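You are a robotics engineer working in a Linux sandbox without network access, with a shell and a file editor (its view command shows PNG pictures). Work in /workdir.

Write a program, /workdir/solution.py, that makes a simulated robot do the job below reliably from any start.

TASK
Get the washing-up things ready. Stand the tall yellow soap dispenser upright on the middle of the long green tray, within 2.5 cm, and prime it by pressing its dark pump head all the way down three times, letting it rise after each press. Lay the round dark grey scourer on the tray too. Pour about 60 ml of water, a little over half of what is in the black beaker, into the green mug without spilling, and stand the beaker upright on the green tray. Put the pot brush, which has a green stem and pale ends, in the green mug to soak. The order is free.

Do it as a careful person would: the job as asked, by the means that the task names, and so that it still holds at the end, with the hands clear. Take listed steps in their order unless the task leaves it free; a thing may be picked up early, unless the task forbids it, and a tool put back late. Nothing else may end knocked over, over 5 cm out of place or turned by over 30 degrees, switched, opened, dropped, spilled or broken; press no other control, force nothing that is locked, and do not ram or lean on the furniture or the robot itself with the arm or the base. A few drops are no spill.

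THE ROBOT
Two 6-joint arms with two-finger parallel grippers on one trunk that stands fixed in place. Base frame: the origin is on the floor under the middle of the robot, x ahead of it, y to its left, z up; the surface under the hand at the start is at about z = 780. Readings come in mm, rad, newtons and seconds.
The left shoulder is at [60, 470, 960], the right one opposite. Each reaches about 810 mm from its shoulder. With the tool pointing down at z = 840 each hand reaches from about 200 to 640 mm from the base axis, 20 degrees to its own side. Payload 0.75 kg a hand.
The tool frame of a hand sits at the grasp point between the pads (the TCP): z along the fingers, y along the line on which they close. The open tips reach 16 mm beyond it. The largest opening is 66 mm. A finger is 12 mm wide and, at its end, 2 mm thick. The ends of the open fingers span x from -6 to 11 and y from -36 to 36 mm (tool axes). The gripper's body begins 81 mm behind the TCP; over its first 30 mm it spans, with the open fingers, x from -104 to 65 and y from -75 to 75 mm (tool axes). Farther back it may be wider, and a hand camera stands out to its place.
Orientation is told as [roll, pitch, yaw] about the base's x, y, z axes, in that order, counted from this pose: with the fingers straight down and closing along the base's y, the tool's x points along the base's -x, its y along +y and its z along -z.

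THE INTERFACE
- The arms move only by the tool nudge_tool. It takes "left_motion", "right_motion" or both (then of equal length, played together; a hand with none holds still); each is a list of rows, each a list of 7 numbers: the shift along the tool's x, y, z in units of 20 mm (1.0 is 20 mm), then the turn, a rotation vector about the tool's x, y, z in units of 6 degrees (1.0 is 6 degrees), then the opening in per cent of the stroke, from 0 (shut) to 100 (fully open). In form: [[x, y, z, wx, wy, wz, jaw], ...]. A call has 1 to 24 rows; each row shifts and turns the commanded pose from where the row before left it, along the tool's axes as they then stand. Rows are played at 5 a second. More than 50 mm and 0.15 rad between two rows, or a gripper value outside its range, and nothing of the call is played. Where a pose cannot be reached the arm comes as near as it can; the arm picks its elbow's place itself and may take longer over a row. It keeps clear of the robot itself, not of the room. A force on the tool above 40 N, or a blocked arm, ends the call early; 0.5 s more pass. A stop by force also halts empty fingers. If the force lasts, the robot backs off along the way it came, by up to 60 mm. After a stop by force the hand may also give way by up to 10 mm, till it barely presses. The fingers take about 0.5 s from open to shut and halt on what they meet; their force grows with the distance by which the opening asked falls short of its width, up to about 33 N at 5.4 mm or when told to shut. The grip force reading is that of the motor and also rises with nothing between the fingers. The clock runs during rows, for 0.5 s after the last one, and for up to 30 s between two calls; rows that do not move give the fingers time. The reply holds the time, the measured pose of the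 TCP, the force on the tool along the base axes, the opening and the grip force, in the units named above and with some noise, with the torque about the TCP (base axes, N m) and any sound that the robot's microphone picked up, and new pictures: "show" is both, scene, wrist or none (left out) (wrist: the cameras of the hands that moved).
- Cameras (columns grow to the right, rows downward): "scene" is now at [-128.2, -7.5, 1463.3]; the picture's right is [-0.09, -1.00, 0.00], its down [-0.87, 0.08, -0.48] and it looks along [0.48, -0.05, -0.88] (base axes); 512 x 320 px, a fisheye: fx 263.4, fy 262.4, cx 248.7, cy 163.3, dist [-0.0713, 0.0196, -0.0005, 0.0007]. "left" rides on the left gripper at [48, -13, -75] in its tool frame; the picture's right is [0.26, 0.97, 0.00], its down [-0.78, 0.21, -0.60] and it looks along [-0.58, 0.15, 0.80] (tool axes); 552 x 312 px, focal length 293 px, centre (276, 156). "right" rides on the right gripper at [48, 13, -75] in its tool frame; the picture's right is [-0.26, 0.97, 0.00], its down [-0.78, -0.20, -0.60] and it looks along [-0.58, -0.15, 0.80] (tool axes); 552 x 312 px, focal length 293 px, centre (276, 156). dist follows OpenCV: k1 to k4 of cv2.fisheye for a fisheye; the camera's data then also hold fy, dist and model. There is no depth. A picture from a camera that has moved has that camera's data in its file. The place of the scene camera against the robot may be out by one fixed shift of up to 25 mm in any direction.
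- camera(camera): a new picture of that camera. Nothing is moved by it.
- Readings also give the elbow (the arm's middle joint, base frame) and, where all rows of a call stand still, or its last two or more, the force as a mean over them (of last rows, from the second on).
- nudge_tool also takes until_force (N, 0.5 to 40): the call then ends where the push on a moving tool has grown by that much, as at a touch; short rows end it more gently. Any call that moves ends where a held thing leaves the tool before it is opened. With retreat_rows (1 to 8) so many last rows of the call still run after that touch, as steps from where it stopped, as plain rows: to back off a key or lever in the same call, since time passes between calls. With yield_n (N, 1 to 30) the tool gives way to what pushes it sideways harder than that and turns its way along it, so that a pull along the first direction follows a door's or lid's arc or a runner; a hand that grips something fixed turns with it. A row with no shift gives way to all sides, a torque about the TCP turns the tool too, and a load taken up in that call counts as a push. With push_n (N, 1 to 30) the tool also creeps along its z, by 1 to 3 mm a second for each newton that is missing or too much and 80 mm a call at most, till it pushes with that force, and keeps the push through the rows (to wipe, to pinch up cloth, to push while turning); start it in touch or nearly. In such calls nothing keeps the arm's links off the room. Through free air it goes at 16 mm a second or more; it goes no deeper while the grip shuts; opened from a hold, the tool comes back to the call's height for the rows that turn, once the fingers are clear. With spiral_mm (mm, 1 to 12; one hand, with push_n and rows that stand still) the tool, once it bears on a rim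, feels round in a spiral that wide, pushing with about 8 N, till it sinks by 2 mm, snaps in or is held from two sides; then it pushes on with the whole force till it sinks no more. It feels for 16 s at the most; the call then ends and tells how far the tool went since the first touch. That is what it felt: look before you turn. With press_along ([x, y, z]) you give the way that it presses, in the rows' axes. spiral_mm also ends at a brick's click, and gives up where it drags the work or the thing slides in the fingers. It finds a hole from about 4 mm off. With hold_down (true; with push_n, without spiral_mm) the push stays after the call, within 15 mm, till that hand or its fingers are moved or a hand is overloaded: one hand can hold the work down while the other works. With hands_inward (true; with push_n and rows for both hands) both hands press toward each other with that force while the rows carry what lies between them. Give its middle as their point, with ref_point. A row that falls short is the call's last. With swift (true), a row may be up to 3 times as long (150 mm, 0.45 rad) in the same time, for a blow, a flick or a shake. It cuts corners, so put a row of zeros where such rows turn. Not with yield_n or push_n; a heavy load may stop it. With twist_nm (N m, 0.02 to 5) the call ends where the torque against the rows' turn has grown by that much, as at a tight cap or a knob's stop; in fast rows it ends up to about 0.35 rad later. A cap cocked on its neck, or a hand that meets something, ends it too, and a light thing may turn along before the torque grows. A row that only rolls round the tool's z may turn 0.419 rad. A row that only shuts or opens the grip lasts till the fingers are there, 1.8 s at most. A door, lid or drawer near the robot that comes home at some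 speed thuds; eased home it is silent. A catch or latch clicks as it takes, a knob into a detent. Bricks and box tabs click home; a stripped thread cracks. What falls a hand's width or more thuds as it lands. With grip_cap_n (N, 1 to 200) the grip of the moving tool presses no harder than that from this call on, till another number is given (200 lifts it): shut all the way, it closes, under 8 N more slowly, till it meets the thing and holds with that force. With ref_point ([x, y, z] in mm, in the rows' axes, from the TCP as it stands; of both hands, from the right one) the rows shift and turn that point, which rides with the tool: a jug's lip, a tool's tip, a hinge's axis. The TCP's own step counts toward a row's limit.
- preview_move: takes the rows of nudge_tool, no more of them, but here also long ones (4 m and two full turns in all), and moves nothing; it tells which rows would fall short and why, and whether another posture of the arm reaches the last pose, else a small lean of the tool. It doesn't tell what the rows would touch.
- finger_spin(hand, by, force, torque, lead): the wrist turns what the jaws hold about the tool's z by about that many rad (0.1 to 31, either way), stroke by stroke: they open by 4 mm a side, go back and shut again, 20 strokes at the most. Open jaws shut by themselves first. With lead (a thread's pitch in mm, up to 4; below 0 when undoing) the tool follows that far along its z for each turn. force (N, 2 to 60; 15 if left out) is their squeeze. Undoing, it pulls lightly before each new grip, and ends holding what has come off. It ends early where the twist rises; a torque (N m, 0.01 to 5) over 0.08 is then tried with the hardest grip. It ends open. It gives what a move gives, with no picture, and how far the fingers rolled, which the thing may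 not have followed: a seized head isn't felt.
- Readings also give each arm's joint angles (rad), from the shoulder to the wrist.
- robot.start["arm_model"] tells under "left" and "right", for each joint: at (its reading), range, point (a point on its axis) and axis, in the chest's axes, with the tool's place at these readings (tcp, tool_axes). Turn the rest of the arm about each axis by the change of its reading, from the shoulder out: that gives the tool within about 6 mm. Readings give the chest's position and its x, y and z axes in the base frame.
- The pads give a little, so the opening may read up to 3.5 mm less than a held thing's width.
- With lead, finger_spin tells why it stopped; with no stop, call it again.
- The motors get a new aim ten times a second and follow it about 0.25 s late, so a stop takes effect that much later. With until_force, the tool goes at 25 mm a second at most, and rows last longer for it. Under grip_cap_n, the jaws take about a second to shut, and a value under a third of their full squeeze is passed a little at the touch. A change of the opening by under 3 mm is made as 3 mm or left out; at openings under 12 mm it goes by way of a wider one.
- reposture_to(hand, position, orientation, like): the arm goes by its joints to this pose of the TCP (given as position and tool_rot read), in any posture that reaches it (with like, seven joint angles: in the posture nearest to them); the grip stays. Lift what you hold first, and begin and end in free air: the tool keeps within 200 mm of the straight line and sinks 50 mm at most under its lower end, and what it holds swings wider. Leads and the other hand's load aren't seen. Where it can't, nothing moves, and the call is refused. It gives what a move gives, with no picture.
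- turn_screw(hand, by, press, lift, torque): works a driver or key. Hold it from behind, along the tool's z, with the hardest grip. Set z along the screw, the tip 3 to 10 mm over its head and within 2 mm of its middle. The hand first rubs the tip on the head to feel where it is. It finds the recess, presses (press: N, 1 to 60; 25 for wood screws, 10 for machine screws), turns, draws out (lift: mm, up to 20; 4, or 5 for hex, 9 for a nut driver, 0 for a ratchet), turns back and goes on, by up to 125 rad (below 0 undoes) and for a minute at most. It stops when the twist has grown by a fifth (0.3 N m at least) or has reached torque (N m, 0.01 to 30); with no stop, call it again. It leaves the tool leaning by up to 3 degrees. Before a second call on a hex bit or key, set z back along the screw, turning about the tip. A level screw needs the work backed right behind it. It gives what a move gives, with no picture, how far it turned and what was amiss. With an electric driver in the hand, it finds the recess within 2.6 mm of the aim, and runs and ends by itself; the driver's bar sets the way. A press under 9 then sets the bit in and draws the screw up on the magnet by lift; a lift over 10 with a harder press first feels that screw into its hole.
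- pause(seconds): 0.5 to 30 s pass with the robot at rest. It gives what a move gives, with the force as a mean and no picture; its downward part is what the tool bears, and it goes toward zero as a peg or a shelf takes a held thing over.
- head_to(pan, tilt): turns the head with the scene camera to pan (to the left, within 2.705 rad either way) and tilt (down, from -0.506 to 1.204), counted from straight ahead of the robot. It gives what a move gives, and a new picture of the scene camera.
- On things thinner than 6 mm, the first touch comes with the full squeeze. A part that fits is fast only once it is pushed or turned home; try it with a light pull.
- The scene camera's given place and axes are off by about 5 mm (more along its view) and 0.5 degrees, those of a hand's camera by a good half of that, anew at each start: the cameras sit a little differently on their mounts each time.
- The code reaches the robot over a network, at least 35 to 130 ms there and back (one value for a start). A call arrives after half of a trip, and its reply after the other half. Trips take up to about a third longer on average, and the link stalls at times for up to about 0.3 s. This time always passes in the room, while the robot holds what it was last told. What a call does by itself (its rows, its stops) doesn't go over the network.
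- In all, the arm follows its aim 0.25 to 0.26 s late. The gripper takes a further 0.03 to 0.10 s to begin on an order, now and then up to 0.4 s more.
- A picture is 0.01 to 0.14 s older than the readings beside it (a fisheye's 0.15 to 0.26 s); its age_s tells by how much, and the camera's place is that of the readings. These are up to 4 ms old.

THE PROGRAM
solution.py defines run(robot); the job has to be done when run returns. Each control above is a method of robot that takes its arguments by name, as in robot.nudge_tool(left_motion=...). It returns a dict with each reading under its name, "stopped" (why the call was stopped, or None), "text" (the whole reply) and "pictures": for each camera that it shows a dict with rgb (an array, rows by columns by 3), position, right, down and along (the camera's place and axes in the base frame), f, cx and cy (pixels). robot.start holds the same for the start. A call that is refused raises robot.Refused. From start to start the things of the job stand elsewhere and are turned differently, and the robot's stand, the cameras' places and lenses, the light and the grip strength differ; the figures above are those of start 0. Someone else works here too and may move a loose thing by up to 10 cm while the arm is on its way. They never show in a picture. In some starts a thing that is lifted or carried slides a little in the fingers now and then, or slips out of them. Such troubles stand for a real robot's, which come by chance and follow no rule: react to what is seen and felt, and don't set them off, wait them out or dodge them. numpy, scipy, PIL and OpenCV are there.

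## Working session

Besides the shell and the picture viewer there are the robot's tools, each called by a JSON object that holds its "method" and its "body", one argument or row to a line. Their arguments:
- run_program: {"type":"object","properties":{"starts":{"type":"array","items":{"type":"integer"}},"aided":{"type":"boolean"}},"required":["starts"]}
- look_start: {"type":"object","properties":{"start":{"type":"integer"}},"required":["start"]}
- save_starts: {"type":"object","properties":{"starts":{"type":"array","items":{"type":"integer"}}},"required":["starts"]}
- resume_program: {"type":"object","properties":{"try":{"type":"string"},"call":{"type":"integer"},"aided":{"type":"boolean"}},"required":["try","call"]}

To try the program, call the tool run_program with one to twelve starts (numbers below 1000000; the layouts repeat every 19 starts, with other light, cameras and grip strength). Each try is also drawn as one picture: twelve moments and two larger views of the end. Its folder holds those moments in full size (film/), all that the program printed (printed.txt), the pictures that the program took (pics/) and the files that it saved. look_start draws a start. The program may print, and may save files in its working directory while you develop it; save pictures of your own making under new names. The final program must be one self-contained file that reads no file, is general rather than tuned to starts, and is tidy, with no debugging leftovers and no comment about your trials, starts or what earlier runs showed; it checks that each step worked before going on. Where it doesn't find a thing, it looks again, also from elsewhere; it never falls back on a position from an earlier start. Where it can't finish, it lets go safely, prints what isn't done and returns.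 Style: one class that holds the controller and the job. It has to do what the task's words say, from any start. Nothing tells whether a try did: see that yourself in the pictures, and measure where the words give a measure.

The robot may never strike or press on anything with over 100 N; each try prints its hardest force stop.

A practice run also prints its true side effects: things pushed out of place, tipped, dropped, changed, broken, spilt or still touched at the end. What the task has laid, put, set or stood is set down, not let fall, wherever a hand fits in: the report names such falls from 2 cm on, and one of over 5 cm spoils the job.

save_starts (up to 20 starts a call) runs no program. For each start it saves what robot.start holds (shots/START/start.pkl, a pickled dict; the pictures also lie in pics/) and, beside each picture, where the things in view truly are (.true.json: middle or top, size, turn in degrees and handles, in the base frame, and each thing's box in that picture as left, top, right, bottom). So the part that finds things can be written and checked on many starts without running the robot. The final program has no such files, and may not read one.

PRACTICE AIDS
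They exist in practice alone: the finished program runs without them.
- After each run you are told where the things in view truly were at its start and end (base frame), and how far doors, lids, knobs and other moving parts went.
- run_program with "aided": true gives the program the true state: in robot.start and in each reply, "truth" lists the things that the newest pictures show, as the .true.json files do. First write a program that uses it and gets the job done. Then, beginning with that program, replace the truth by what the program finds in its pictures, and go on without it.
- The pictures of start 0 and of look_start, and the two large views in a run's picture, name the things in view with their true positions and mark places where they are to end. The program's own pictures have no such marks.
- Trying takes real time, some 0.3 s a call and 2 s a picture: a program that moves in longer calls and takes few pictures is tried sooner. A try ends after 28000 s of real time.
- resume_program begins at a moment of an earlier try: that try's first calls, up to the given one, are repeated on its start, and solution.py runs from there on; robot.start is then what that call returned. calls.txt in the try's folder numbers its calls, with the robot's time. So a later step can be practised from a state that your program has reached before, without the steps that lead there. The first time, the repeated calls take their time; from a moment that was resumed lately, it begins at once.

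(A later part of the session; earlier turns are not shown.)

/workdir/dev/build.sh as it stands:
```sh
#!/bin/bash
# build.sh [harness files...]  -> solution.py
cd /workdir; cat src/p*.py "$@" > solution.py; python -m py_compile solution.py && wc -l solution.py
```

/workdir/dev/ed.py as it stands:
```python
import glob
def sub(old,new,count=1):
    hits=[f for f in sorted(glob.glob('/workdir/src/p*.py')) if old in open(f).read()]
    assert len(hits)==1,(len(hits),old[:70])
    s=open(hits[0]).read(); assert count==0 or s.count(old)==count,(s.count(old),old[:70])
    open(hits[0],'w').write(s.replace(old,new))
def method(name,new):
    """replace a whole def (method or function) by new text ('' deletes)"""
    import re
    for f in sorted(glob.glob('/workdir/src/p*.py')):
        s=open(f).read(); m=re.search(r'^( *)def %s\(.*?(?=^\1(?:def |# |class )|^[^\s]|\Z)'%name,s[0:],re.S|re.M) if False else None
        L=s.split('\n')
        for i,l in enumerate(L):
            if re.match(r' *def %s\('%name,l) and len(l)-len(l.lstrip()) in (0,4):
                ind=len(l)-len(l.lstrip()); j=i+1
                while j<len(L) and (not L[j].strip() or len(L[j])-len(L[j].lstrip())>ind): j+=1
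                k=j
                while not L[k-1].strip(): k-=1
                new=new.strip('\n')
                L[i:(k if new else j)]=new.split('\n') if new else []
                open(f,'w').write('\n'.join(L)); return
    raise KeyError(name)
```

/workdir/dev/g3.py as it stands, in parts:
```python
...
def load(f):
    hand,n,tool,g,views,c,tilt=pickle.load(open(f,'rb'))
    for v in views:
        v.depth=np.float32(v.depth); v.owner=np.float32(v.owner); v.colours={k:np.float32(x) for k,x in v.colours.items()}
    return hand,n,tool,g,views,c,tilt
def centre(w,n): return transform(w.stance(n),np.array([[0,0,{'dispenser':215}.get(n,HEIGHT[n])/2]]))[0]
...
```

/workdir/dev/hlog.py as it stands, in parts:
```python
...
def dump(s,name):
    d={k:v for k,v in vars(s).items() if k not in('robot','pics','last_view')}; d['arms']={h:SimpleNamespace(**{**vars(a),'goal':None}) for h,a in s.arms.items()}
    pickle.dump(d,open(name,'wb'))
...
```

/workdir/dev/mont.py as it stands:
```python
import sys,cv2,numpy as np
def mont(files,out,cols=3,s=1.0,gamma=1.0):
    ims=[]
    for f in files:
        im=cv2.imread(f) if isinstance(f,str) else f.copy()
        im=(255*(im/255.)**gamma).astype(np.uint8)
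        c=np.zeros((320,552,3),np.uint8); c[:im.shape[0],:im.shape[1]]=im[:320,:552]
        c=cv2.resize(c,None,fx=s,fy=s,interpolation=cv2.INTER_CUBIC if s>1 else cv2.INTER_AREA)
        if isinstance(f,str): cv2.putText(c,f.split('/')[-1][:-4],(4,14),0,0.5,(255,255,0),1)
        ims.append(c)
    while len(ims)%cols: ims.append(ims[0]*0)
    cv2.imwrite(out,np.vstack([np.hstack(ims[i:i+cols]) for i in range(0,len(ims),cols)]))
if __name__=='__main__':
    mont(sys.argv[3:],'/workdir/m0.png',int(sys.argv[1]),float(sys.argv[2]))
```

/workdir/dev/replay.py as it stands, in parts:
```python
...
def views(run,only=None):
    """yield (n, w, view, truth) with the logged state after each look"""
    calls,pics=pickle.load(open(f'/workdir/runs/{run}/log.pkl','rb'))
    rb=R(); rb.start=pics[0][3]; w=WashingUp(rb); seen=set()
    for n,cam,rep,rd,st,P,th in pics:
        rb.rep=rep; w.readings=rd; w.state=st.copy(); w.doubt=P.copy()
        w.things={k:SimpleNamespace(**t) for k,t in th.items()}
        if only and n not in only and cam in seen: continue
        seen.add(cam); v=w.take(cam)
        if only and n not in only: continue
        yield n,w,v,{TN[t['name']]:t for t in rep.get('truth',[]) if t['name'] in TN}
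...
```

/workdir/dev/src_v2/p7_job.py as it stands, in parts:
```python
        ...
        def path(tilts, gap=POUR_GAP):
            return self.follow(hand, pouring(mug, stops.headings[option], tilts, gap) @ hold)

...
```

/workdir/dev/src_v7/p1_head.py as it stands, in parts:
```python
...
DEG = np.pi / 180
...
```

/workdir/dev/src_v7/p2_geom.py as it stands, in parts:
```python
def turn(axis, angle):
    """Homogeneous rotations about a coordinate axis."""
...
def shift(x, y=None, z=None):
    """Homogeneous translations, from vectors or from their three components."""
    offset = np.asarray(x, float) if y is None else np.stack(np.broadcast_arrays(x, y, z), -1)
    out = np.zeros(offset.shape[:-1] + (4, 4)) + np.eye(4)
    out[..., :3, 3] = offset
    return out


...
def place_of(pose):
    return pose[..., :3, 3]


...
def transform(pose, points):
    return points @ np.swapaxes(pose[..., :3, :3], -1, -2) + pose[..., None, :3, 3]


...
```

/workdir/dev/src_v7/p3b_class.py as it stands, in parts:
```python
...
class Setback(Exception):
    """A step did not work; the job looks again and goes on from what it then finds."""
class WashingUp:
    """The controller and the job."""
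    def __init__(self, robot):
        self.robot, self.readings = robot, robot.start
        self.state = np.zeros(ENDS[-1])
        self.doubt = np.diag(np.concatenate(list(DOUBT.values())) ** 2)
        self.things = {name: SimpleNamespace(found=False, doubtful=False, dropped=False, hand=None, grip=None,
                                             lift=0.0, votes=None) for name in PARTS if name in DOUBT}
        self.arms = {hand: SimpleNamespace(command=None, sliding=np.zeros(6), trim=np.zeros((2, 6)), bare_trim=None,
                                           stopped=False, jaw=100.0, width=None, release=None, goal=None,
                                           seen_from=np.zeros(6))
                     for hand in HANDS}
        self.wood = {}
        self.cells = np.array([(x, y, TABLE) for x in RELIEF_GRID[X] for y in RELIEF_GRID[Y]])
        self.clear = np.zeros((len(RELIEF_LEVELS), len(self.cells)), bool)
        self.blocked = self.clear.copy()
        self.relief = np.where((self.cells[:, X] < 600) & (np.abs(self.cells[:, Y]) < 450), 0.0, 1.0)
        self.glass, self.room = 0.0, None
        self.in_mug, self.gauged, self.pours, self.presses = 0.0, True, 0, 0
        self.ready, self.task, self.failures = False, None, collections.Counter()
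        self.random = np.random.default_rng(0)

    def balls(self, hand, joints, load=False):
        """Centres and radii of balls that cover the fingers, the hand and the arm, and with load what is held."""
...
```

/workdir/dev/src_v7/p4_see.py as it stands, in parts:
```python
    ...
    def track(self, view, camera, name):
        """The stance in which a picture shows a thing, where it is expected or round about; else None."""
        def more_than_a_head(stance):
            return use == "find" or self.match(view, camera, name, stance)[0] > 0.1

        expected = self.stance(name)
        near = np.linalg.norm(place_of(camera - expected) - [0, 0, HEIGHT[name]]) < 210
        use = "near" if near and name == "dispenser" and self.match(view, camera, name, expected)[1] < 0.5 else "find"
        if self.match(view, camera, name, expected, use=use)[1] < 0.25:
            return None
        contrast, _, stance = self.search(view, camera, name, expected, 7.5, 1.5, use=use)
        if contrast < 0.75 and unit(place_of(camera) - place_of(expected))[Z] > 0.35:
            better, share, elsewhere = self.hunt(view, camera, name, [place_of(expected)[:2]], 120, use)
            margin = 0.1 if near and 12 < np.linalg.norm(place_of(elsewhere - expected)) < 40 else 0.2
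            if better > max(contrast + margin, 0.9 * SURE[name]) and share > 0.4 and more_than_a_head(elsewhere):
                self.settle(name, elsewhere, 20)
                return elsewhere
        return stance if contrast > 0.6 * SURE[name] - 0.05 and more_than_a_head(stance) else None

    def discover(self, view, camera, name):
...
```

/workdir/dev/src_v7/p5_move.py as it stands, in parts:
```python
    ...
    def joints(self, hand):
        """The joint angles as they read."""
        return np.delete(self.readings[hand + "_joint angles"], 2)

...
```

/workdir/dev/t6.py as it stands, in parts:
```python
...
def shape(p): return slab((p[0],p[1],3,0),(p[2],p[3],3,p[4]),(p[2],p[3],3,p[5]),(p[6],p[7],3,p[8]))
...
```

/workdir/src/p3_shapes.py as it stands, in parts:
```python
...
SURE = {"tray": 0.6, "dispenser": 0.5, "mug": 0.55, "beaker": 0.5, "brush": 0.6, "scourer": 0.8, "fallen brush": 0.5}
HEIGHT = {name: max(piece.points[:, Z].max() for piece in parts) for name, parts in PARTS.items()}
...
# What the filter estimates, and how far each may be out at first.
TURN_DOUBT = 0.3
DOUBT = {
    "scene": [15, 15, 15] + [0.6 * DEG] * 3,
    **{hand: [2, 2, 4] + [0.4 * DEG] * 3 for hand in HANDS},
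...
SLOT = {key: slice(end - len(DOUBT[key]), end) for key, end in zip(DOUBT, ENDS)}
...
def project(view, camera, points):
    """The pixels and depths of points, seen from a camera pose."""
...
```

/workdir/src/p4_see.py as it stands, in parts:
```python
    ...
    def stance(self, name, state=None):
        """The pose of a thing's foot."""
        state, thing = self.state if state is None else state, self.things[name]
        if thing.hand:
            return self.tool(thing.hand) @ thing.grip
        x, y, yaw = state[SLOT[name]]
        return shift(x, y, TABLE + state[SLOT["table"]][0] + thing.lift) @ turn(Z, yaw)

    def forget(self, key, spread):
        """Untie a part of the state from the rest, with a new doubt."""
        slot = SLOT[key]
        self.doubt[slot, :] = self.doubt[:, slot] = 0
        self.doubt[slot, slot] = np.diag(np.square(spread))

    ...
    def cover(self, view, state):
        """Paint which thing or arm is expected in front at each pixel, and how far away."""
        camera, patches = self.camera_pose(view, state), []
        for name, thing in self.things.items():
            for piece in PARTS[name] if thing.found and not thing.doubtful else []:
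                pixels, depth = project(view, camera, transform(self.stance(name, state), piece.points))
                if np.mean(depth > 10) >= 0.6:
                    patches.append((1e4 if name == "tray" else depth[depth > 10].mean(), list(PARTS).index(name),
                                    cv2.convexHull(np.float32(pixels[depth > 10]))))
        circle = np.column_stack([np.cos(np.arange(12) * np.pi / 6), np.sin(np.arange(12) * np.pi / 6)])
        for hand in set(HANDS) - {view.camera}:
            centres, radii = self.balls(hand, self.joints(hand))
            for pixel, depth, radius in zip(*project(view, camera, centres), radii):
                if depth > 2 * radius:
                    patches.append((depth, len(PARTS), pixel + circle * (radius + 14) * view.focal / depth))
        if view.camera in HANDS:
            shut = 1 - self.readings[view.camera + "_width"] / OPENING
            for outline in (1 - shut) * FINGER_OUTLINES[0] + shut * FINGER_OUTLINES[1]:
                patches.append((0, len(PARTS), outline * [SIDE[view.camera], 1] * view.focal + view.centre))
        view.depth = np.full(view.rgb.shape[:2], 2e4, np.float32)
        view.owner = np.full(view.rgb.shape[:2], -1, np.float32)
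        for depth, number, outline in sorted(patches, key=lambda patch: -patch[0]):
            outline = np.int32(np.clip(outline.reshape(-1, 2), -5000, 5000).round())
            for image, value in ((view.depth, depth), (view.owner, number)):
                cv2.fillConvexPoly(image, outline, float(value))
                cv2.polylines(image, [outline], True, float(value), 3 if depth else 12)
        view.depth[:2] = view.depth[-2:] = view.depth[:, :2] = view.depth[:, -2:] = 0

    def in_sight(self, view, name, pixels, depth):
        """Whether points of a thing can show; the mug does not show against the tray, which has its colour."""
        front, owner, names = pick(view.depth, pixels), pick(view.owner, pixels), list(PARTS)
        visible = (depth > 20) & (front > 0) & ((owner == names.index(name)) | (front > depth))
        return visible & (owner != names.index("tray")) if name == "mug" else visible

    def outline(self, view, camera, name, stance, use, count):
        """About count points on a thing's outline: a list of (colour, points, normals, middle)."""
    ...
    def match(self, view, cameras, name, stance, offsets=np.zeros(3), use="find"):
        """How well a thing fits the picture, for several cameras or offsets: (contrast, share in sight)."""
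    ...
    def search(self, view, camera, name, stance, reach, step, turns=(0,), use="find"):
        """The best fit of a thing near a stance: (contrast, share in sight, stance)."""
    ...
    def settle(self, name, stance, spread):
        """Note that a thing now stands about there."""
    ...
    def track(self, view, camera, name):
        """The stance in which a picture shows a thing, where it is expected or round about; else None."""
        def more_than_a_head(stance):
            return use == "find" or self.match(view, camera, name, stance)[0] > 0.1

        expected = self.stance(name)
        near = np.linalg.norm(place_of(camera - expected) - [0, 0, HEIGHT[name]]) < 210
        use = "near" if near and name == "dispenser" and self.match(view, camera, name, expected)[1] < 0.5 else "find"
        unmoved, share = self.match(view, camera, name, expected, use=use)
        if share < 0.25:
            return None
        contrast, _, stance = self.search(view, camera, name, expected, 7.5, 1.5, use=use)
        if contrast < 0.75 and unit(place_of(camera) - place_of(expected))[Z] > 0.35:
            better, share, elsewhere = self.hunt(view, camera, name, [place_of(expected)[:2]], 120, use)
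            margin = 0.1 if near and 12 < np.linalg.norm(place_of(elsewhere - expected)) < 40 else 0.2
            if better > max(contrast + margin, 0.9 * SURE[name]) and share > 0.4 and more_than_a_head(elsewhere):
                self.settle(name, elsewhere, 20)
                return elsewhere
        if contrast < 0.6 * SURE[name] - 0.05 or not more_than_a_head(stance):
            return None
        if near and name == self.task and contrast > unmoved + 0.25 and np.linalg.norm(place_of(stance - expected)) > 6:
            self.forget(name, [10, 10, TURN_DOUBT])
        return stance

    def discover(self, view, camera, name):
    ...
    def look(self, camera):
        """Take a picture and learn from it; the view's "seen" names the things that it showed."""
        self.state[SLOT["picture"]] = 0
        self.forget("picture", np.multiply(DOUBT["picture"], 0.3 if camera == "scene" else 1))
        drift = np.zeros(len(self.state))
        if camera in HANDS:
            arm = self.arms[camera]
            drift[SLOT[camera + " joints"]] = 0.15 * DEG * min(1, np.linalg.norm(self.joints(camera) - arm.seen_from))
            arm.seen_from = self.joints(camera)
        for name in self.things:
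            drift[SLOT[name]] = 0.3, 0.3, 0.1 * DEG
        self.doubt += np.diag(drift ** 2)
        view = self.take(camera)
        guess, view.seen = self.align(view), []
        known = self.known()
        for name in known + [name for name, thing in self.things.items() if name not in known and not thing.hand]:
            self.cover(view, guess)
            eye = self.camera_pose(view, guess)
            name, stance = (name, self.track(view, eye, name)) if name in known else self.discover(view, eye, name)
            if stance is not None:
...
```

View /workdir/m0.png

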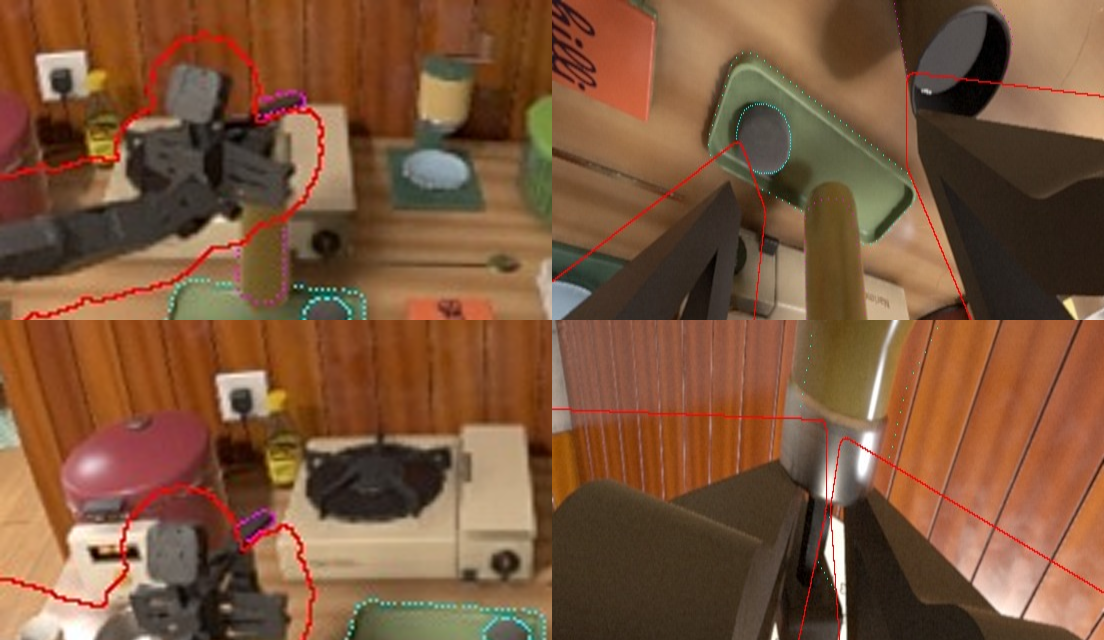

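```bash
cd /workdir; cat > dev/g4.py <<'EOF'
import sys; sys.path.insert(0,'/workdir/dev'); from g3 import *
from mont import mont
ims=[]
for f in sys.argv[1:]:
    hand,n,tool,g,views,c,tilt=load(glob.glob('/workdir/runs/'+f)[0]); w=V(hand,n,tool,g,views[-1]); st=w.stance(n); e=centre(w,n)-c; print(e)
    for v in views[:-1]:
        s=5 if v.camera=='scene' else 3; im=cv2.resize(np.uint8(255*(v.rgb[...,::-1]/255)**.7),None,fx=s,fy=s,interpolation=cv2.INTER_CUBIC); U=[]
        for S,col in((st,(255,0,255)),(shift(-e)@st,(255,255,0))):
            print(v.camera,w.match(v,v.eye,n,S))
            for _,P,N,m in w.outline(v,v.eye,n,S,'find',90):
                u,d=project(v,v.eye,P)
                for p,k in zip(u,w.in_sight(v,n,u,d)):
                    if k: cv2.circle(im,tuple(int(x) for x in (p+.5)*s),2,col,-1); U.append(p*s)
        c0=np.clip(np.mean(U,0).astype(int)-250,0,[im.shape[1]-500,im.shape[0]-500]); ims.append(im[c0[1]:c0[1]+500,c0[0]:c0[0]+500])
mont(ims,'/workdir/m0.png',2,1)
EOF
python3 dev/g4.py 071_start114/grips/070.pkl
```

```text
[11.76  4.09  4.38]
scene (np.float64(0.638535703931536), np.float64(0.5833333333333334))
scene (np.float64(0.7547873179117839), np.float64(0.625))
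right (np.float64(0.6580433249473572), np.float64(0.8))
right (np.float64(0.7224987271954032), np.float64(0.8292682926829268))
```

View /workdir/m0.png

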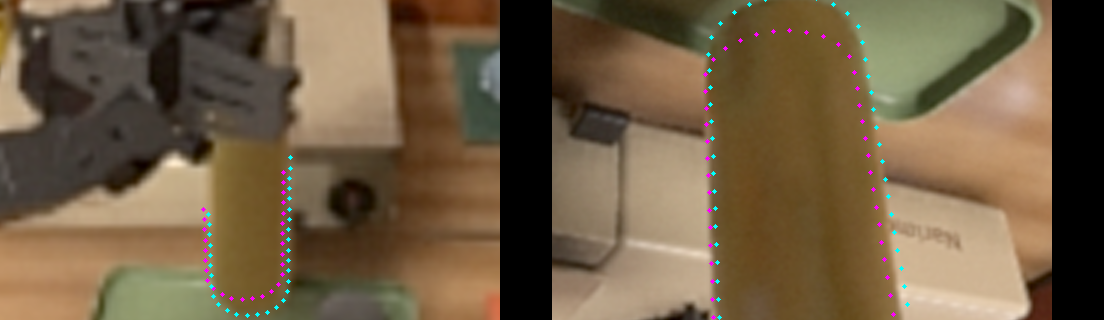

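```bash
cd /workdir; cat > dev/g5.py <<'EOF'
import sys; sys.path.insert(0,'/workdir/dev'); from g3 import *
swings=np.arange(-24,25,2)*DEG; slides=np.array(list(itertools.product(range(-15,16,3),range(-39,22,3))))
def one(f):
    hand,n,tool,g,views,c,tilt=load(f)
    if c is None: return None
    w=V(hand,n,tool,g,views[-1]); offsets=slides@[np.cross([0,1,0],g[:3,Z]),g[:3,Z]]; fits=[]
    for v in views:
        use='near' if v.camera==hand and n=='dispenser' else 'find'
        contrast,share=np.stack([w.match(v,v.eye,n,tool@turn(Y,s)@g,offsets@tool[:3,:3].T,use) for s in swings],1); fits.append(np.float32(contrast*np.sqrt(share)))
    return f,n,tool,g,offsets,fits,c,tilt
if __name__=='__main__':
    F=sorted(sum([glob.glob('/workdir/runs/'+g+'/grips/*.pkl') for g in sys.argv[1:]],[]))
    R=[r for r in Pool(2).map(one,F) if r]; pickle.dump(R,open('/tmp/g5.pkl','wb')); print(len(R))
EOF
export OMP_NUM_THREADS=1 OPENBLAS_NUM_THREADS=1; time python3 dev/g5.py '05[45]_*' '06[6-9]_*' '071_*'
cat > dev/g5b.py <<'EOF'
import sys; sys.path.insert(0,'/workdir/dev'); from g5 import *
R=pickle.load(open('/tmp/g5.pkl','rb'))
def est(r,rng,pf,thr,T=.03,ps=.3,own=1):
    f,n,tool,g,offsets,fits,c,tilt=r
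    fit=-ps*np.abs(swings)[:,None]-np.abs(slides)@[pf,0.002]+sum(fits[:-1])+own*fits[-1]-9*(np.abs(slides[:,0])>rng)
    if fit.max()>fit[len(swings)//2,np.abs(slides).max(1)<=3].max()+thr:
        w=np.exp((fit-fit.max())/T); w/=w.sum(); g=shift(w.sum(0)@offsets)@turn(Y,w.sum(1)@swings)@g
    s=tool@g; return transform(s,np.array([[0,0,{'dispenser':215}.get(n,HEIGHT[n])/2]]))[0]-c
if __name__=='__main__':
  for name in('dispenser','brush'):
    S=[r for r in R if r[1]==name and len(r[5])==3]
    for rng,pf,thr,own in [(6,.008,.12,1),(12,.008,.12,1),(12,.004,.12,1),(12,.008,.06,1),(12,.008,-1,1),(12,.008,.12,2),(12,.015,-1,1)]:
        E=np.array([est(r,rng,pf,thr,own=own) for r in S]); d=np.linalg.norm(E[:,:2],axis=1); print(name,rng,pf,thr,own,'mean',E.mean(0).round(1),'sd',E.std(0).round(1),'top',np.sort(d)[-5:].round(1),[S[i][0][14:].split('/')[0][-3:] for i in np.argsort(d)[-3:]])
EOF
python3 dev/g5b.py
```

```text
305
dispenser 6 0.008 0.12 1 mean [1.4 1.6 1. ] sd [2.2 1.7 2.3] top [ 6.6  7.   7.1  8.7 12.5] ['t45', '112', '114']
dispenser 12 0.008 0.12 1 mean [1.5 1.6 1.1] sd [2.2 1.7 2.3] top [ 6.6  7.   7.1  8.8 12.5] ['t45', '112', '114']
dispenser 12 0.004 0.12 1 mean [1.6 1.4 1.1] sd [2.4 2.1 2.3] top [ 7.   7.1  9.1 12.5 12.8] ['112', '114', 't84']
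dispenser 12 0.008 0.06 1 mean [1.7 1.4 1. ] sd [2.4 2.1 2.4] top [ 7.   7.1  8.8 11.8 12.5] ['112', 't84', '114']
dispenser 12 0.008 -1 1 mean [2.2 0.9 0.5] sd [2.3 1.9 2.4] top [ 7.   7.   8.8 11.8 11.9] ['112', 't84', '114']
dispenser 12 0.008 0.12 2 mean [1.5 1.5 1.2] sd [2.1 1.7 2.6] top [ 6.8  7.   7.1  8.  12.5] ['t45', '112', '114']
dispenser 12 0.015 -1 1 mean [2.  1.1 0.3] sd [2.2 1.8 2.4] top [ 7.   7.   8.3  8.4 12.1] ['112', 't84', '114']
brush 6 0.008 0.12 1 mean [ 1.6 -0.1 -0.6] sd [2.  2.  2.3] top [5.7 5.8 5.9 6.9 7.2] ['t41', 't20', 't80']
brush 12 0.008 0.12 1 mean [ 1.6 -0.  -0.6] sd [1.9 1.9 2.3] top [5.4 5.7 5.8 5.9 6.9] ['t88', 't41', 't20']
brush 12 0.004 0.12 1 mean [ 1.6 -0.  -0.6] sd [1.8 1.9 2.1] top [5.4 5.7 5.8 5.9 6.9] ['t88', 't41', 't20']
brush 12 0.008 0.06 1 mean [ 1.5 -0.2 -1. ] sd [1.7 1.9 2.6] top [4.6 5.  5.4 5.5 6.9] ['t86', 't88', 't20']
brush 12 0.008 -1 1 mean [ 1.7  0.  -2.4] sd [1.6 1.8 2.4] top [4.7 4.9 5.  5.5 6.9] ['t41', 't88', 't20']
brush 12 0.008 0.12 2 mean [ 1.6 -0.  -1.1] sd [1.8 1.9 2.9] top [5.1 5.8 5.9 5.9 6.9] ['t80', 't41', 't20']
brush 12 0.015 -1 1 mean [ 1.6 -0.  -2.3] sd [1.7 1.8 2.3] top [4.8 4.9 5.1 5.2 6.9] ['t80', 't88', 't20']
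real	0m29.977s
user	0m56.058s
sys	0m0.770s
```

```bash
cd /workdir; sed -n '/EXAMINE left dispenser/,/jaw/p' runs/071_start114/log.txt | head -14 | cut -c1-200; grep -h "look \(left\|right\).*MOVED" runs/069*/log.txt runs/071*/log.txt | awk '$1>12' | cut -c1-220
```

```text
 47 EXAMINE left dispenser
 48  glide l 2 at [ 386.  255. 1067.] miss [-1.  -1.3  1.9] q [32.  5. 83.  3. 89.  4.] w 65.9
 49 look left tra 0.91/0.4 dis 0.81/1.0  | 
 49 PICK_UP dispenser left cost 0.1 dip 3
 51  glide l 2 at [408. 238. 985.] miss [ 0.9 -0.7 -0.8] q [  53.    8.  140. -122.   65.  156.] w 65.9
 52 look scene tra 0.95/0.8 mug 0.86/1.0 bea 0.70/1.0 bru 0.88/1.0 sco 0.82/1.0  | 
 53 look left   | dis[8.2 4.5]
 54  glide l 3 at [441. 238. 983.] miss [-1.5 -0.6 -1.2] q [  48.   11.  136. -127.   63.  157.] w 65.9
 55  glide l 1 at [443. 238. 982.] miss [ 0.  -0.8 -2. ] q [  48.   11.  135. -127.   62.  156.] w 65.9
 56 look left dis 0.62/0.3  | dis[7.2 3.5]
 57  glide l 3 at [477. 237. 983.] miss [-0.5  2.9  1.1] q [  43.   14.  130. -132.   59.  157.] w 65.9
 58  jaw l 0 21.8
173 EXAMINE left dispenser
174  glide l 1 at [ 423.  123. 1081.] miss [0.1 1.9 0.4] q [43. 17. 65.  2. 80.  5.] w 65.9
 92 look left mug 0.83/1.0 bru 0.88/0.8  | mug[-0.   6.8] bru[-3.4 11. ] MOVED ['brush [-4.8  8.2  0.1]']
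 34 look right tra 0.85/0.7  | tra[ 6.  -3.5] dis[-0.4  4.8] bru[ 5.2 -1.3] MOVED ['tray [11.6 -4.5  0.1]']
150 look right tra 0.69/0.6 dis 0.46/1.0 mug 0.47/0.4 bea 0.46/0.6 sco 0.63/1.0  | bea[4.1 7.9] bru[6.3 1.7] MOVED ['beaker [4.5 9.1 0.3]']
 94 look left tra 0.66/0.3 dis 0.59/0.3 mug!0.49/0.2 bea 0.69/0.7 sco!0.32/0.2  | dis[ 7.5 -8.1] MOVED ['dispenser [ 6.6 -7.6  0.2]']
105 look right tra 0.72/0.5 dis 0.65/0.8 bru 0.80/0.4 sco 0.97/1.0  | bru[-3.4 -5.9] MOVED ['brush [-10.   -7.    0.3]']
 32 look right mug 0.46/0.8 bru 0.67/0.7 sco 0.76/0.8  | bru[-0.6 28.3] MOVED ['brush [-0.6 28.   0.1]']
 71 look right bru 0.78/0.5  | bru[-12.7   2.9] MOVED ['brush [-12.   2.   0.]']
```

```bash
cd /workdir; cat > dev/errs.py <<'EOF'
"""estimate errors of standing things > limit at the grasp: errs.py GLOB.."""
import sys,glob,re,numpy as np
for g in sys.argv[1:]:
    n=0; out=[]
    for d in sorted(glob.glob('/workdir/runs/'+g)):
        name=None; last=None
        for l in open(d+'/log.txt'):
            p=l.split()
            if len(p)<3: continue
            if p[1]=='PICK_UP': name=p[2][:3]
            elif p[1]=='look' and name: last=l
            elif p[1]=='SETBACK': name=None
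            elif p[1]=='jaw' and name:
                n+=1; m=re.search(name+r'\[(.*?)\]',last.split('|')[1].split('MOVED')[0])
                if m:
                    e=np.array(m.group(1).split(),float)
                    if np.linalg.norm(e)>5: out.append(f"{d.split('start')[1]}@{p[0]}:{name}{np.linalg.norm(e):.0f}")
                name=None
    print(g,n,*out)
EOF
python3 dev/errs.py '054_*' '055_*' '066_*' '067_*' '068_*' '069_*' '071_*'
```

```text
054_* 34 20@74:bru6 20@155:sco5 31@24:sco5
055_* 49 32@231:fal6 32@247:fal6 32@262:fal5 32@278:fal6 32@294:fal6 39@155:sco5
066_* 41 45@153:dis6
067_* 50 63@74:bru11
068_* 34 88@62:dis51
069_* 42 102@154:dis5 104@62:dis6 105@28:sco6
071_* 51 114@58:dis8 115@110:bru7 117@157:sco5 120@73:bru13
```

```bash
cd /workdir; cat > /tmp/e2.py <<'EOF'
exec(open('/workdir/dev/ed.py').read())
sub('''        unmoved, share = self.match(view, camera, name, expected, use=use)
        if share < 0.25:
            return None
''','''        if self.match(view, camera, name, expected, use=use)[1] < 0.25:
            return None
''')
sub('''        if contrast < 0.6 * SURE[name] - 0.05 or not more_than_a_head(stance):
            return None
        if near and name == self.task and contrast > unmoved + 0.25 and np.linalg.norm(place_of(stance - expected)) > 6:
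            self.forget(name, [10, 10, TURN_DOUBT])
        return stance
''','''        return stance if contrast > 0.6 * SURE[name] - 0.05 and more_than_a_head(stance) else None
''')
sub('''                self.settle(name, elsewhere, 20)
''','''                self.settle(name, elsewhere, 20)
                self.things[name].stir = STIR
''')
sub('''            self.forget(name, [10, 10, TURN_DOUBT])
            raise Setback(f"the {name} is not between''','''            self.things[name].stir = STIR
            raise Setback(f"the {name} is not between''')
sub('''        for name in self.things:
            drift[SLOT[name]] = 0.3, 0.3, 0.1 * DEG
''','''        for name, thing in self.things.items():
            drift[SLOT[name]] = (0.3 + thing.stir) * np.array([1, 1, DEG / 3])
            thing.stir /= 2
''')
sub("lift=0.0, votes=None)","lift=0.0, stir=0.0, votes=None)")
sub("TURN_DOUBT = 0.3\n","TURN_DOUBT = 0.3\nSTIR = 10.0  # how much farther a thing that has just been moved may go\n")
EOF
python3 /tmp/e2.py; sed -i 's/w.things={k:SimpleNamespace(\*\*t) for/w.things={k:SimpleNamespace(**{"stir":0.,**t}) for/' dev/replay.py; dev/build.sh dev/hlog.py; sed -n '/^ *1[5-9] \|^ *2[0-9] /p' runs/071_start116/log.txt | cut -c1-200 | head -24
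```

```text
1780 solution.py
 15 look right tra 0.98/0.7 mug 0.75/0.3 bru!0.37/0.2  | 
 15 EXAMINE right scourer
 16  glide r 1 at [ 375. -308.  953.] miss [ 3.  -2.8  1.3] q [ 27.   1. 110.  -0.  67.   2.] w 66.0
 17 look right sco 0.95/1.0  | 
 17 PICK_UP scourer right cost 0.2 dip 70
 18   TRUE scourer loose [-55.  41.   0.] tilt 0.0 w None z 0.0
 18  glide r 1 at [ 434. -291.  864.] miss [-1.9  1.   0.5] q [ 30.  12. 117. -17.  33.  42.] w 66.0
 19   TRUE scourer loose [-16.  12.   0.] tilt 0.0 w None z 0.0
 19 look scene tra 0.96/1.0 dis 0.93/1.0 mug 0.88/1.0 bea 0.69/1.0 bru 0.84/1.0 sco 0.93/1.0  | sco[ 18.3 -16.6] MOVED ['scourer [-52.8  37.3   0. ]']
 20   TRUE scourer loose [-6.  4.  0.] tilt 0.0 w None z 0.0
 20 look right   | sco[ 24.3 -20.6]
 20 SETBACK in pick_up the scourer is no longer where it was
 20 SETBACK in bring the scourer is no longer where it was
 21  glide r 1 at [ 289. -470. 1180.] miss [-1.1  0.4  0.3] q [  1. -20.  87.  -1. 112.   0.] w 66.0
 21 TAKE_STOCK
 22 look scene tra 0.95/1.0 dis 0.92/1.0 mug 0.88/1.0 bea 0.69/1.0 bru 0.84/1.0 sco 0.94/1.0  |  MOVED ['scourer [-24.   18.7  -0. ]']
 22 BRING scourer right cost 0.4 dip 70
 23  glide r 1 at [ 440. -167. 1048.] miss [ 1.1  3.2 -1.3] q [ 39.  25.  57.   1.  95. -16.] w 66.0
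 24 look right tra 0.91/0.9 bru!0.56/0.2  | 
 24 EXAMINE right scourer
 25  glide r 1 at [ 315. -291.  948.] miss [ 1.6 -4.  -2.6] q [ 36.  -6. 119.  -1.  64. -16.] w 66.0
 26 look right tra 0.86/0.8 bru 0.65/1.0 sco 0.92/1.0  | 
 26 PICK_UP scourer right cost 0.7 dip 70
 27  glide r 1 at [ 381. -258.  867.] miss [-2.6 -1.   2.6] q [ 24.  12. 116.  25.  48. -89.] w 66.0
```

```bash
cd /workdir; sed -n '/PICK_UP beaker/,/water mug/p' runs/071_start111/log.txt | head -42 | cut -c1-170 | sed 's/look scene.*|/scene/'; sed -n '/PICK_UP brush/,/LET_GO/p' runs/071_start113/log.txt | head -40 | cut -c1-190| sed 's/look scene.*|/scene/'
```

```text
 19 PICK_UP beaker left cost 0.7 dip 47
 20  glide l 2 at [323. 164. 870.] miss [-0.1  1.9 -0.3] q [ 65.  10. 128. -70.  37. 113.] w 65.9
 21 scene sco[-4.4  0.3]
 22 look left bea 0.79/0.6  | sco[-4.1  0.2]
 23  glide l 3 at [343. 160. 846.] miss [-0.8  2.  -0.9] q [ 62.  16. 126. -76.  35. 117.] w 65.9
 24  glide l 1 at [344. 158. 847.] miss [ 0.4 -0.4  0.3] q [ 62.  16. 125. -77.  35. 118.] w 65.9
 25 look left bea 0.65/0.5  | sco[-4.   0.2]
 26  glide l 3 at [365. 155. 822.] miss [-1.2  0.6 -0.2] q [ 59.  22. 123. -84.  33. 123.] w 65.9
 27  jaw l 0 54.5
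 28  glide l 3 at [366. 155. 856.] miss [-0.7  1.  -0.2] q [ 59.  17. 122. -74.  34. 112.] w 54.5
 29 scene bea[-0.2 -0.3]
 29 POUR left 114.1
 31  glide l 3 at [245. -11. 854.] miss [-2.6 -0.3 -2.9] q [ 83.  44.  72. -43.  78. 112.] w 54.5
 31 CONFIRM left
 32 scene bea[-2.   1.2]
 33  glide l 6 at [248. -11. 913.] miss [-0.4  0.4 -4. ] q [ 83.  39.  70. -42.  83. 107.] w 54.5
 35  glide l 10 at [299.   3. 934.] miss [-1.   1.3  2.3] q [ 67.  34.  63. -12.  81.  82.] w 53.9
 36 scene bea[-22.4  -5.2] sco[-4.  -0.4]
 39  glide l 10 at [248. -10. 915.] miss [-0.1  1.2 -1.7] q [ 83.  38.  70. -42.  83. 107.] w 53.6
 39 PUT_DOWN left
 40   TRUE beaker in hand [-0.9  0.4  0.9] tilt 6.3 w 53.3 z 88.5
 43  glide l 5 at [569.  95. 870.] miss [ 0.2  1.6 -0.6] q [ 42.  41.  74. -40.  33.  58.] w 53.5
 43 CONFIRM left
 44 scene bea[-0.7 -2.8] sco[-4.2 -0.3]
 45  glide l 2 at [569.  95. 854.] miss [0.8 1.4 0.8] q [ 42.  42.  76. -44.  31.  62.] w 53.5
 45 LOWER left
 56   TRUE beaker in hand [2.2 3.6 3. ] tilt 1.2 w 53.5 z 4.5
 56  sink [3.3, 4.6, 3.6, 3.8, 4.0, 3.6, 4.2, 3.0, 0.5, 0.9] drift [  1.6  -0.1 -32.8] z -0.0 F [2.8, -0.5, 1.9]
 56 LET_GO left
 57  jaw l 68.5 65.9
 58  glide l 6 at [527. 104. 872.] miss [ 0.2 -1.2  3.2] q [ 45.  34.  88. -52.  29.  74.] w 65.9
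 60  glide l 2 at [ 287.  470. 1177.] miss [-3.1  0.3 -3.1] q [ -1. -21.  88.   1. 114.  -1.] w 65.9
 60 TAKE_STOCK
 61 scene sco[-5.7 -0.7]
 62  glide l 1 at [294.  59. 959.] miss [ 0.5 -3.   2.3] q [59. 23. 77.  1. 79.  1.] w 65.9
 63 look left tra 0.83/0.3 mug 0.70/0.8 bru 0.71/0.9 sco 0.84/0.7  | sco[-4.3 -0.1]
 64  glide l 1 at [ 291.  469. 1179.] miss [ 0.7 -1.5 -1.4] q [ -1. -20.  87.   1. 114.  -2.] w 65.9
 64 water mug 47.0
151 PICK_UP beaker left cost 0.4 dip 33
152  glide l 2 at [560. 148. 865.] miss [ 1.3 -2.3  2.9] q [  19.   39.   88.   80.   43. -112.] w 65.7
153 scene 
154 look left dis 0.78/0.3 bea 0.68/0.6 bru!0.29/0.2 sco!0.23/0.2  | 
 66 PICK_UP brush right cost 0.1 dip 66
 67  glide r 1 at [ 541. -222.  938.] miss [-1.6 -2.3 -0.3] q [ 21.  27.  79.  19.  58. -56.] w 66.0
 68 scene 
 69 look right tra 0.82/0.5 bea 0.57/0.5 bru 0.68/0.6  | 
 70  glide r 2 at [ 544. -214.  919.] miss [-1.4 -1.4 -2. ] q [ 22.  29.  78.  20.  56. -56.] w 66.0
 71  glide r 1 at [ 546. -212.  920.] miss [ 0.6  0.8 -0.4] q [ 22.  30.  78.  20.  56. -56.] w 66.0
 72 look right tra 0.84/0.5 bea 0.58/0.5 bru 0.66/0.6  | 
 73  glide r 4 at [ 552. -195.  880.] miss [-1.   0.7  1.2] q [ 23.  35.  77.  20.  52. -56.] w 66.0
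 74  jaw r 0 12.3
 75   TRUE brush in hand [ 4.  15.  -5.6] tilt 21.8 w 13.2 z 30.0
 75  glide r 3 at [ 552. -193.  916.] miss [-1.1  0.9  0.6] q [ 24.  32.  73.  19.  57. -54.] w 13.2
 76 scene bru[ -3.9 -10.6]
 77   grip brush ['scene'] CHANGED foot [15.7 35.6 -3.8] [ -0.  -23.5   0. ] centre err [ -4.3 -10.6   4.9] -> [ 1.9  3.5 -3.7] true tilt 22 est 23
 77 PUT_DOWN right
 77 SETBACK in put_down the right hand cannot get to its goal
 77 SETBACK in bring the right hand cannot get to its goal
 77 SET_ASIDE right
 77 PUT_DOWN right
 78   TRUE brush in hand [ -6.2 -13.    9.6] tilt -1.9 w 13.2 z 41.0
 79  glide r 2 at [ 415. -141.  932.] miss [1.5 1.5 0.5] q [43. 27. 77.  0. 75.  8.] w 13.2
 79 CONFIRM right
 80 scene bru[1.9 1.7]
 82  glide l 1 at [ 265.  134. 1224.] miss [-2.7  2.3 -0.3] q [ 56.  12.  40.   6. 118. -15.] w 65.7
 83 look left tra 0.89/0.6 mug 0.82/1.0 bea 0.84/1.0 sco 0.91/0.4  | bru[1.3 1.2]
 85  glide l 1 at [ 291.  471. 1183.] miss [0.6 0.6 3.1] q [ -1. -20.  86.   2. 113.   1.] w 65.7
 86 scene bru[2.  1.3]
 87   grip brush ['scene', 'left'] centre err [ 2.1  1.4 -4.3] -> [ 2.1  1.4 -4.3] true tilt 2 est 0
 88  glide r 2 at [ 412. -143.  914.] miss [-1.3 -1.3 -0.9] q [43. 27. 80.  0. 72.  8.] w 13.2
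 88 LOWER right
 96   TRUE brush in hand [-1.2  0.2 -0.3] tilt 3.7 w 13.2 z 1.0
 99  sink [6.4, 2.7, 5.5, 2.4, 4.2, 3.8, 3.7, 1.2, 0.2, 0.1] drift [ -1.1  -1.  -30.5] z -3.5 F [-6.0, -6.1, 2.4]
 99 LET_GO right
108 PICK_UP brush right cost 0.6 dip 66
109  glide r 1 at [ 376. -166.  941.] miss [-1.8 -0.8  2.9] q [ 47.   6. 110. -10.  41.  18.] w 66.0
110 scene 
111 look right tra 0.85/0.6 mug 0.59/0.3 bea!0.46/0.2 bru 0.75/0.5 sco 0.92/1.0  | 
112  glide r 2 at [ 383. -163.  919.] miss [-1.8 -1.5 -1.9] q [ 46.   9. 110. -10.  38.  19.] w 66.0
113  glide r 1 at [ 384. -162.  920.] miss [-0.4 -1.1 -1.5] q [ 46.   9. 110. -10.  38.  19.] w 66.0
114 look right tra 0.85/0.6 mug 0.51/0.2 bru 0.70/0.6 sco 0.88/1.0  | 
115  glide r 4 at [ 401. -152.  880.] miss [ 0.3 -0.5  0.9] q [ 45.  16. 108. -11.  33.  19.] w 66.0
```

```bash
cd /workdir; cat src/p2_geom.py; dev/build.sh; awk 'length>120{print FILENAME": "FNR": "length}' src/*.py | tr '\n' ';'; python3 - <<'EOF'
import re,ast,collections
s=open('/workdir/solution.py').read(); t=ast.parse(s)
words=collections.Counter(re.findall(r'\w+',s))
names=set()
for n in ast.walk(t):
    if isinstance(n,(ast.FunctionDef,ast.ClassDef)): names.add(n.name)
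    if isinstance(n,ast.Name) and isinstance(n.ctx,ast.Store): names.add(n.id)
    if isinstance(n,ast.Attribute) and isinstance(n.ctx,ast.Store): names.add(n.attr)
    if isinstance(n,ast.alias): names.add(n.asname or n.name)
print('once:',[n for n in names if words[n]<2])
for f in ast.walk(t):
    if isinstance(f,ast.FunctionDef):
        st={n.id for n in ast.walk(f) if isinstance(n,ast.Name) and isinstance(n.ctx,ast.Store)}|{a.arg for a in f.args.args}
        ld={n.id for n in ast.walk(f) if isinstance(n,ast.Name) and isinstance(n.ctx,ast.Load)}
        if st-ld-{'_'}: print(f.name,st-ld-{'_'})
print('no doc:',[f.name for f in ast.walk(t) if isinstance(f,ast.FunctionDef) and not ast.get_docstring(f)])
EOF
```

```text
def turn(axis, angle):
    """Homogeneous rotations about a coordinate axis."""
    angle = np.asarray(angle, float)
    out = np.zeros(angle.shape + (4, 4)) + np.eye(4)
    i, j = (axis + 1) % 3, (axis + 2) % 3
    out[..., i, i] = out[..., j, j] = np.cos(angle)
    out[..., j, i] = np.sin(angle)
    out[..., i, j] = -np.sin(angle)
    return out


def shift(x, y=None, z=None):
    """Homogeneous translations, from vectors or from their three components."""
    offset = np.asarray(x, float) if y is None else np.stack(np.broadcast_arrays(x, y, z), -1)
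    out = np.zeros(offset.shape[:-1] + (4, 4)) + np.eye(4)
    out[..., :3, 3] = offset
    return out


def from_vector(vector):
    """Poses from (shift, rotation vector)."""
    out = shift(vector[..., :3])
    out[..., :3, :3] = Rotation.from_rotvec(vector[..., 3:]).as_matrix()
    return out


def to_vector(pose):
    return np.concatenate([pose[..., :3, 3], Rotation.from_matrix(pose[..., :3, :3]).as_rotvec()], -1)


def place_of(pose):
    return pose[..., :3, 3]


def yaw_of(pose):
    return np.arctan2(pose[Y, X], pose[X, X])


def transform(pose, points):
    return points @ np.swapaxes(pose[..., :3, :3], -1, -2) + pose[..., None, :3, 3]


def unit(vector):
    return vector / (np.linalg.norm(vector, axis=-1, keepdims=True) + 1e-9)


def excess(value, limit, scale):
    """Squared overshoot of a limit, in units of scale."""
    return (np.maximum(value - limit, 0) / scale) ** 2


def aimed(point, azimuth, dip):
    """Tool poses at point that close level and point along azimuth, dip below the horizon."""
    return shift(point) @ turn(Z, azimuth) @ turn(Y, np.pi / 2 + np.asarray(dip))


def bearing(hand, point):
    offset = point - SHOULDER[hand]
    return np.arctan2(offset[..., Y], offset[..., X])


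def links(hand, joints):
    """Poses of the elbow, the wrist and the tool."""
    q, sign = np.moveaxis(joints, -1, 0), -SIDE[hand]
    elbow = shift(SHOULDER[hand]) @ turn(Z, sign * q[0]) @ turn(Y, q[1] + ELBOW_SET) @ shift(0, 0, UPPER_ARM)
    wrist = elbow @ turn(Y, q[2] - ELBOW_SET) @ shift(0, 0, FOREARM)
    return elbow, wrist, wrist @ turn(Z, sign * q[3]) @ turn(Y, q[4]) @ turn(Z, sign * q[5]) @ shift(0, 0, HAND)


def forward(hand, joints):
    return links(hand, joints)[2]


def inverse(hand, tool):
    """Joint angles for tool poses, always with the wrist bent the same way; NaN if too far."""
    wrist = place_of(tool) - HAND * tool[..., :3, Z] - SHOULDER[hand]
    span = np.linalg.norm(wrist, axis=-1)
    waist = np.arctan2(wrist[..., Y], wrist[..., X])
    with np.errstate(invalid="ignore"):
        lean = np.arccos(wrist[..., Z] / span)
        upper = lean - np.arccos((UPPER_ARM ** 2 + span ** 2 - FOREARM ** 2) / (2 * UPPER_ARM * span))
        fore = lean + np.arccos((FOREARM ** 2 + span ** 2 - UPPER_ARM ** 2) / (2 * FOREARM * span))
    rest = turn(Y, -fore) @ turn(Z, -waist) @ tool
    sign = -SIDE[hand]
    return np.stack(np.broadcast_arrays(
        sign * waist, upper - ELBOW_SET, fore - upper + ELBOW_SET,
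        sign * np.arctan2(rest[..., Y, Z], rest[..., X, Z]), np.arccos(np.clip(rest[..., Z, Z], -1, 1)),
        sign * np.arctan2(rest[..., Z, Y], -rest[..., Z, X])), -1)


def strain(joints):
    """The cost of postures that stretch the arm, straighten the wrist, lean far back or near a joint's end."""
    return (excess(-joints[..., 2], -0.85, 0.22) + excess(-joints[..., 4], -0.42, 0.13) + excess(-joints[..., 1], 0.4, 0.1)
            + excess(np.maximum(joints - JOINT_HIGH, JOINT_LOW - joints).max(-1), -0.2, 0.1))


def between(start, end, spacing=12.0):
    """Poses along the straight way from start (left out) to end."""
    step = to_vector(np.linalg.inv(start) @ end)
    count = int(max(np.linalg.norm(step[:3]) / spacing, np.linalg.norm(step[3:]) / 0.06)) + 1
    return start @ from_vector(np.outer(np.arange(1, count + 1) / count, step))


def refine(path, spacing):
    """A joint path with points put in, so that no joint steps farther than spacing."""
    pieces = [np.linspace(a, b, int(np.abs(b - a).max() / spacing) + 2)[1:] for a, b in zip(path, path[1:])]
    return np.vstack([path[:1], *pieces])
1660 solution.py
src/p2_geom.py: 95: 123;src/p3_shapes.py: 38: 126;src/p3_shapes.py: 47: 130;src/p3_shapes.py: 166: 123;src/p4_see.py: 169: 123;src/p4_see.py: 244: 130;src/p4_see.py: 312: 123;src/p5_move.py: 78: 125;src/p5_move.py: 163: 121;src/p6_plan.py: 105: 121;src/p6_plan.py: 132: 123;src/p6_plan.py: 175: 122;src/p7_job.py: 21: 122;src/p7_job.py: 178: 124;src/p7_job.py: 191: 128;src/p7_job.py: 262: 123;once: ['__init__']
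in_sight {'self'}
outline {'self'}
find_edges {'self'}
misreading {'self'}
crowding {'self'}
choose {'self'}
goal_of {'self'}
no doc: ['to_vector', 'place_of', 'yaw_of', 'transform', 'unit', 'bearing', 'forward', 'inner_radius', 'run', '__init__', 'table_top', 'camera_pose', 'standing', 'known', 'joint_errors', 'read_pose', 'tool', 'miss', 'rest_joints', 'held_by', 'park', 'middle_of', 'prime', 'must_pour', 'in_place', 'undone', 'run', 'more_than_a_head', 'change']
```

```bash
cd /workdir; grep -c STOP runs/05[45]*/log.txt runs/06[6-9]*/log.txt runs/071*/log.txt | grep -v ":0"; grep -h STOP runs/06[6-9]*/log.txt runs/071*/log.txt | cut -c1-120; cat > /tmp/c.py <<'EOF'
import sys; sys.path.insert(0,'/workdir/dev'); from replay import *
calls,pics=pickle.load(open('/workdir/runs/069_start104/log.pkl','rb'))
for i in range(149,156):
    k,kw,r=calls[i]; print(i+1,k,[ (a,len(b)) if a.endswith('motion') else a for a,b in kw.items()],r['t'],'L',r['left_position'],r['left_force'],np.round(np.delete(r['left_joint angles'],2)/DEG),'R',r['right_position'],r['right_force'],np.round(np.delete(r['right_joint angles'],2)/DEG))
print(calls[152][2]['text'][:600])
n,cam,rep,rd,st,P,th=[p for p in pics if p[0]==152][0]
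rb=R(); rb.start=rd; w=WashingUp(rb); w.state=st; w.things={k:SimpleNamespace(**t) for k,t in th.items()}
a=w.joints('left'); b=np.delete(calls[153][2]['left_joint angles'],2); oc,orad=w.balls('right',w.joints('right'),True)
for s in np.linspace(0,1,11):
    c,r=w.balls('left',a+s*(b-a)); d=np.linalg.norm(c[:,None]-oc,axis=-1)-r[:,None]-orad; print(round(s,1),d.min().round(),np.unravel_index(d.argmin(),d.shape),end='; ')
EOF
python3 /tmp/c.py
```

```text
runs/054_start31/log.txt:1
runs/055_start32/log.txt:2
runs/069_start104/log.txt:1
153   STOP stopped in row 15 (right hand): the force on the tool passed its limit at 40 N (the readings are from after t
150 nudge_tool [('right_motion', 9)] 239.2 L [287.3, 465.2, 1182.3] [4.3, 0.1, 0.7] [ -2. -20.  87.   4. 113.   2.] R [334.9, 7.7, 1027.8] [2.1, 2.4, -8.4] [ 57.  22.  69.   8.  65. -16.]
151 nudge_tool [('right_motion', 9)] 241.6 L [287.2, 465.2, 1182.4] [3.0, 0.3, 1.3] [ -2. -20.  87.   4. 113.   2.] R [294.8, 83.5, 1016.5] [-10.0, -21.5, -7.4] [ 65.  34.  51.   6.  70. -12.]Traceback (most recent call last):
  File "/tmp/c.py", line 4, in <module>
    k,kw,r=calls[i]; print(i+1,k,[ (a,len(b)) if a.endswith('motion') else a for a,b in kw.items()],r['t'],'L',r['left_position'],r['left_force'],np.round(np.delete(r['left_joint angles'],2)/DEG),'R',r['right_position'],r['right_force'],np.round(np.delete(r['right_joint angles'],2)/DEG))
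                                                                                                    ~^^^^^
KeyError: 't'
```

```bash
cd /workdir; sed -i "s/    k,kw,r=calls\[i\]; print/    k,kw,r=calls[i]\n    if 't' in r: print/" /tmp/c.py; python3 /tmp/c.py | tail -n +3; python3 - <<'EOF'
import cv2,sys
sys.path.insert(0,'/workdir/dev'); from mont import mont
d='/workdir/runs/069_start104/ov/'
mont([cv2.imread(d+f) for f in('152_scene.jpg','155_left.jpg')],'/workdir/m0.png',2,1)
EOF
```

```text
153 nudge_tool [('left_motion', 15)] 245.9 L [232.5, 209.2, 1030.6] [1.7, -6.1, -1.7] [ 52. -15. 112.   7.  73. -14.] R [301.7, 79.4, 1013.8] [-2.7, -7.9, -4.5] [ 64.  35.  51.   6.  71. -13.]
154 reposture_to ['hand', 'position', 'orientation', 'like'] 246.6 L [232.8, 209.4, 1030.7] [-0.5, -0.7, -0.6] [ 52. -15. 112.   7.  73. -14.] R [302.1, 79.3, 1013.8] [-3.3, -9.2, -3.7] [ 64.  35.  51.   6.  71. -13.]
156 nudge_tool [('left_motion', 14)] 250.5 L [289.6, 466.6, 1179.2] [1.3, -0.8, -10.6] [ -2. -20.  87.   3. 113.   2.] R [301.6, 79.5, 1013.7] [1.5, 2.8, 1.5] [ 64.  35.  51.   6.  71. -13.]
t: 245.9
left_position: [232.5, 209.2, 1030.6]
left_tool_rot: [-0.077, -0.188, -1.127]
left_force: [1.7, -6.1, -1.7]
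left_torque: [-0.36, -0.36, -0.14]
left_width: 65.9
left_grasp_force: 0.0
left_joint angles: [0.913, -0.257, 0.0, 1.958, 0.12, 1.274, -0.248]
left_elbow: [48.9, 484.8, 1265.1]
right_position: [301.7, 79.4, 1013.8]
right_tool_rot: [0.018, -0.43, 1.328]
right_force: [-2.7, -7.9, -4.5]
right_torque: [0.25, 0.11, -0.2]
right_width: 11.7
right_grasp_force: 32.7
right_joint angles: [1.122, 0.607, 0.0, 0.887, 0.108, 1.232, -0.223]
right_elbow: [154.8, -272.1, 1172.1]
left joints allow 
0.0 277.0 (np.int64(3), np.int64(13)); 0.1 251.0 (np.int64(3), np.int64(13)); 0.2 225.0 (np.int64(3), np.int64(13)); 0.3 198.0 (np.int64(3), np.int64(13)); 0.4 172.0 (np.int64(3), np.int64(13)); 0.5 147.0 (np.int64(3), np.int64(13)); 0.6 120.0 (np.int64(13), np.int64(13)); 0.7 81.0 (np.int64(13), np.int64(13)); 0.8 44.0 (np.int64(13), np.int64(13)); 0.9 14.0 (np.int64(13), np.int64(13)); 1.0 4.0 (np.int64(13), np.int64(13)); 
```

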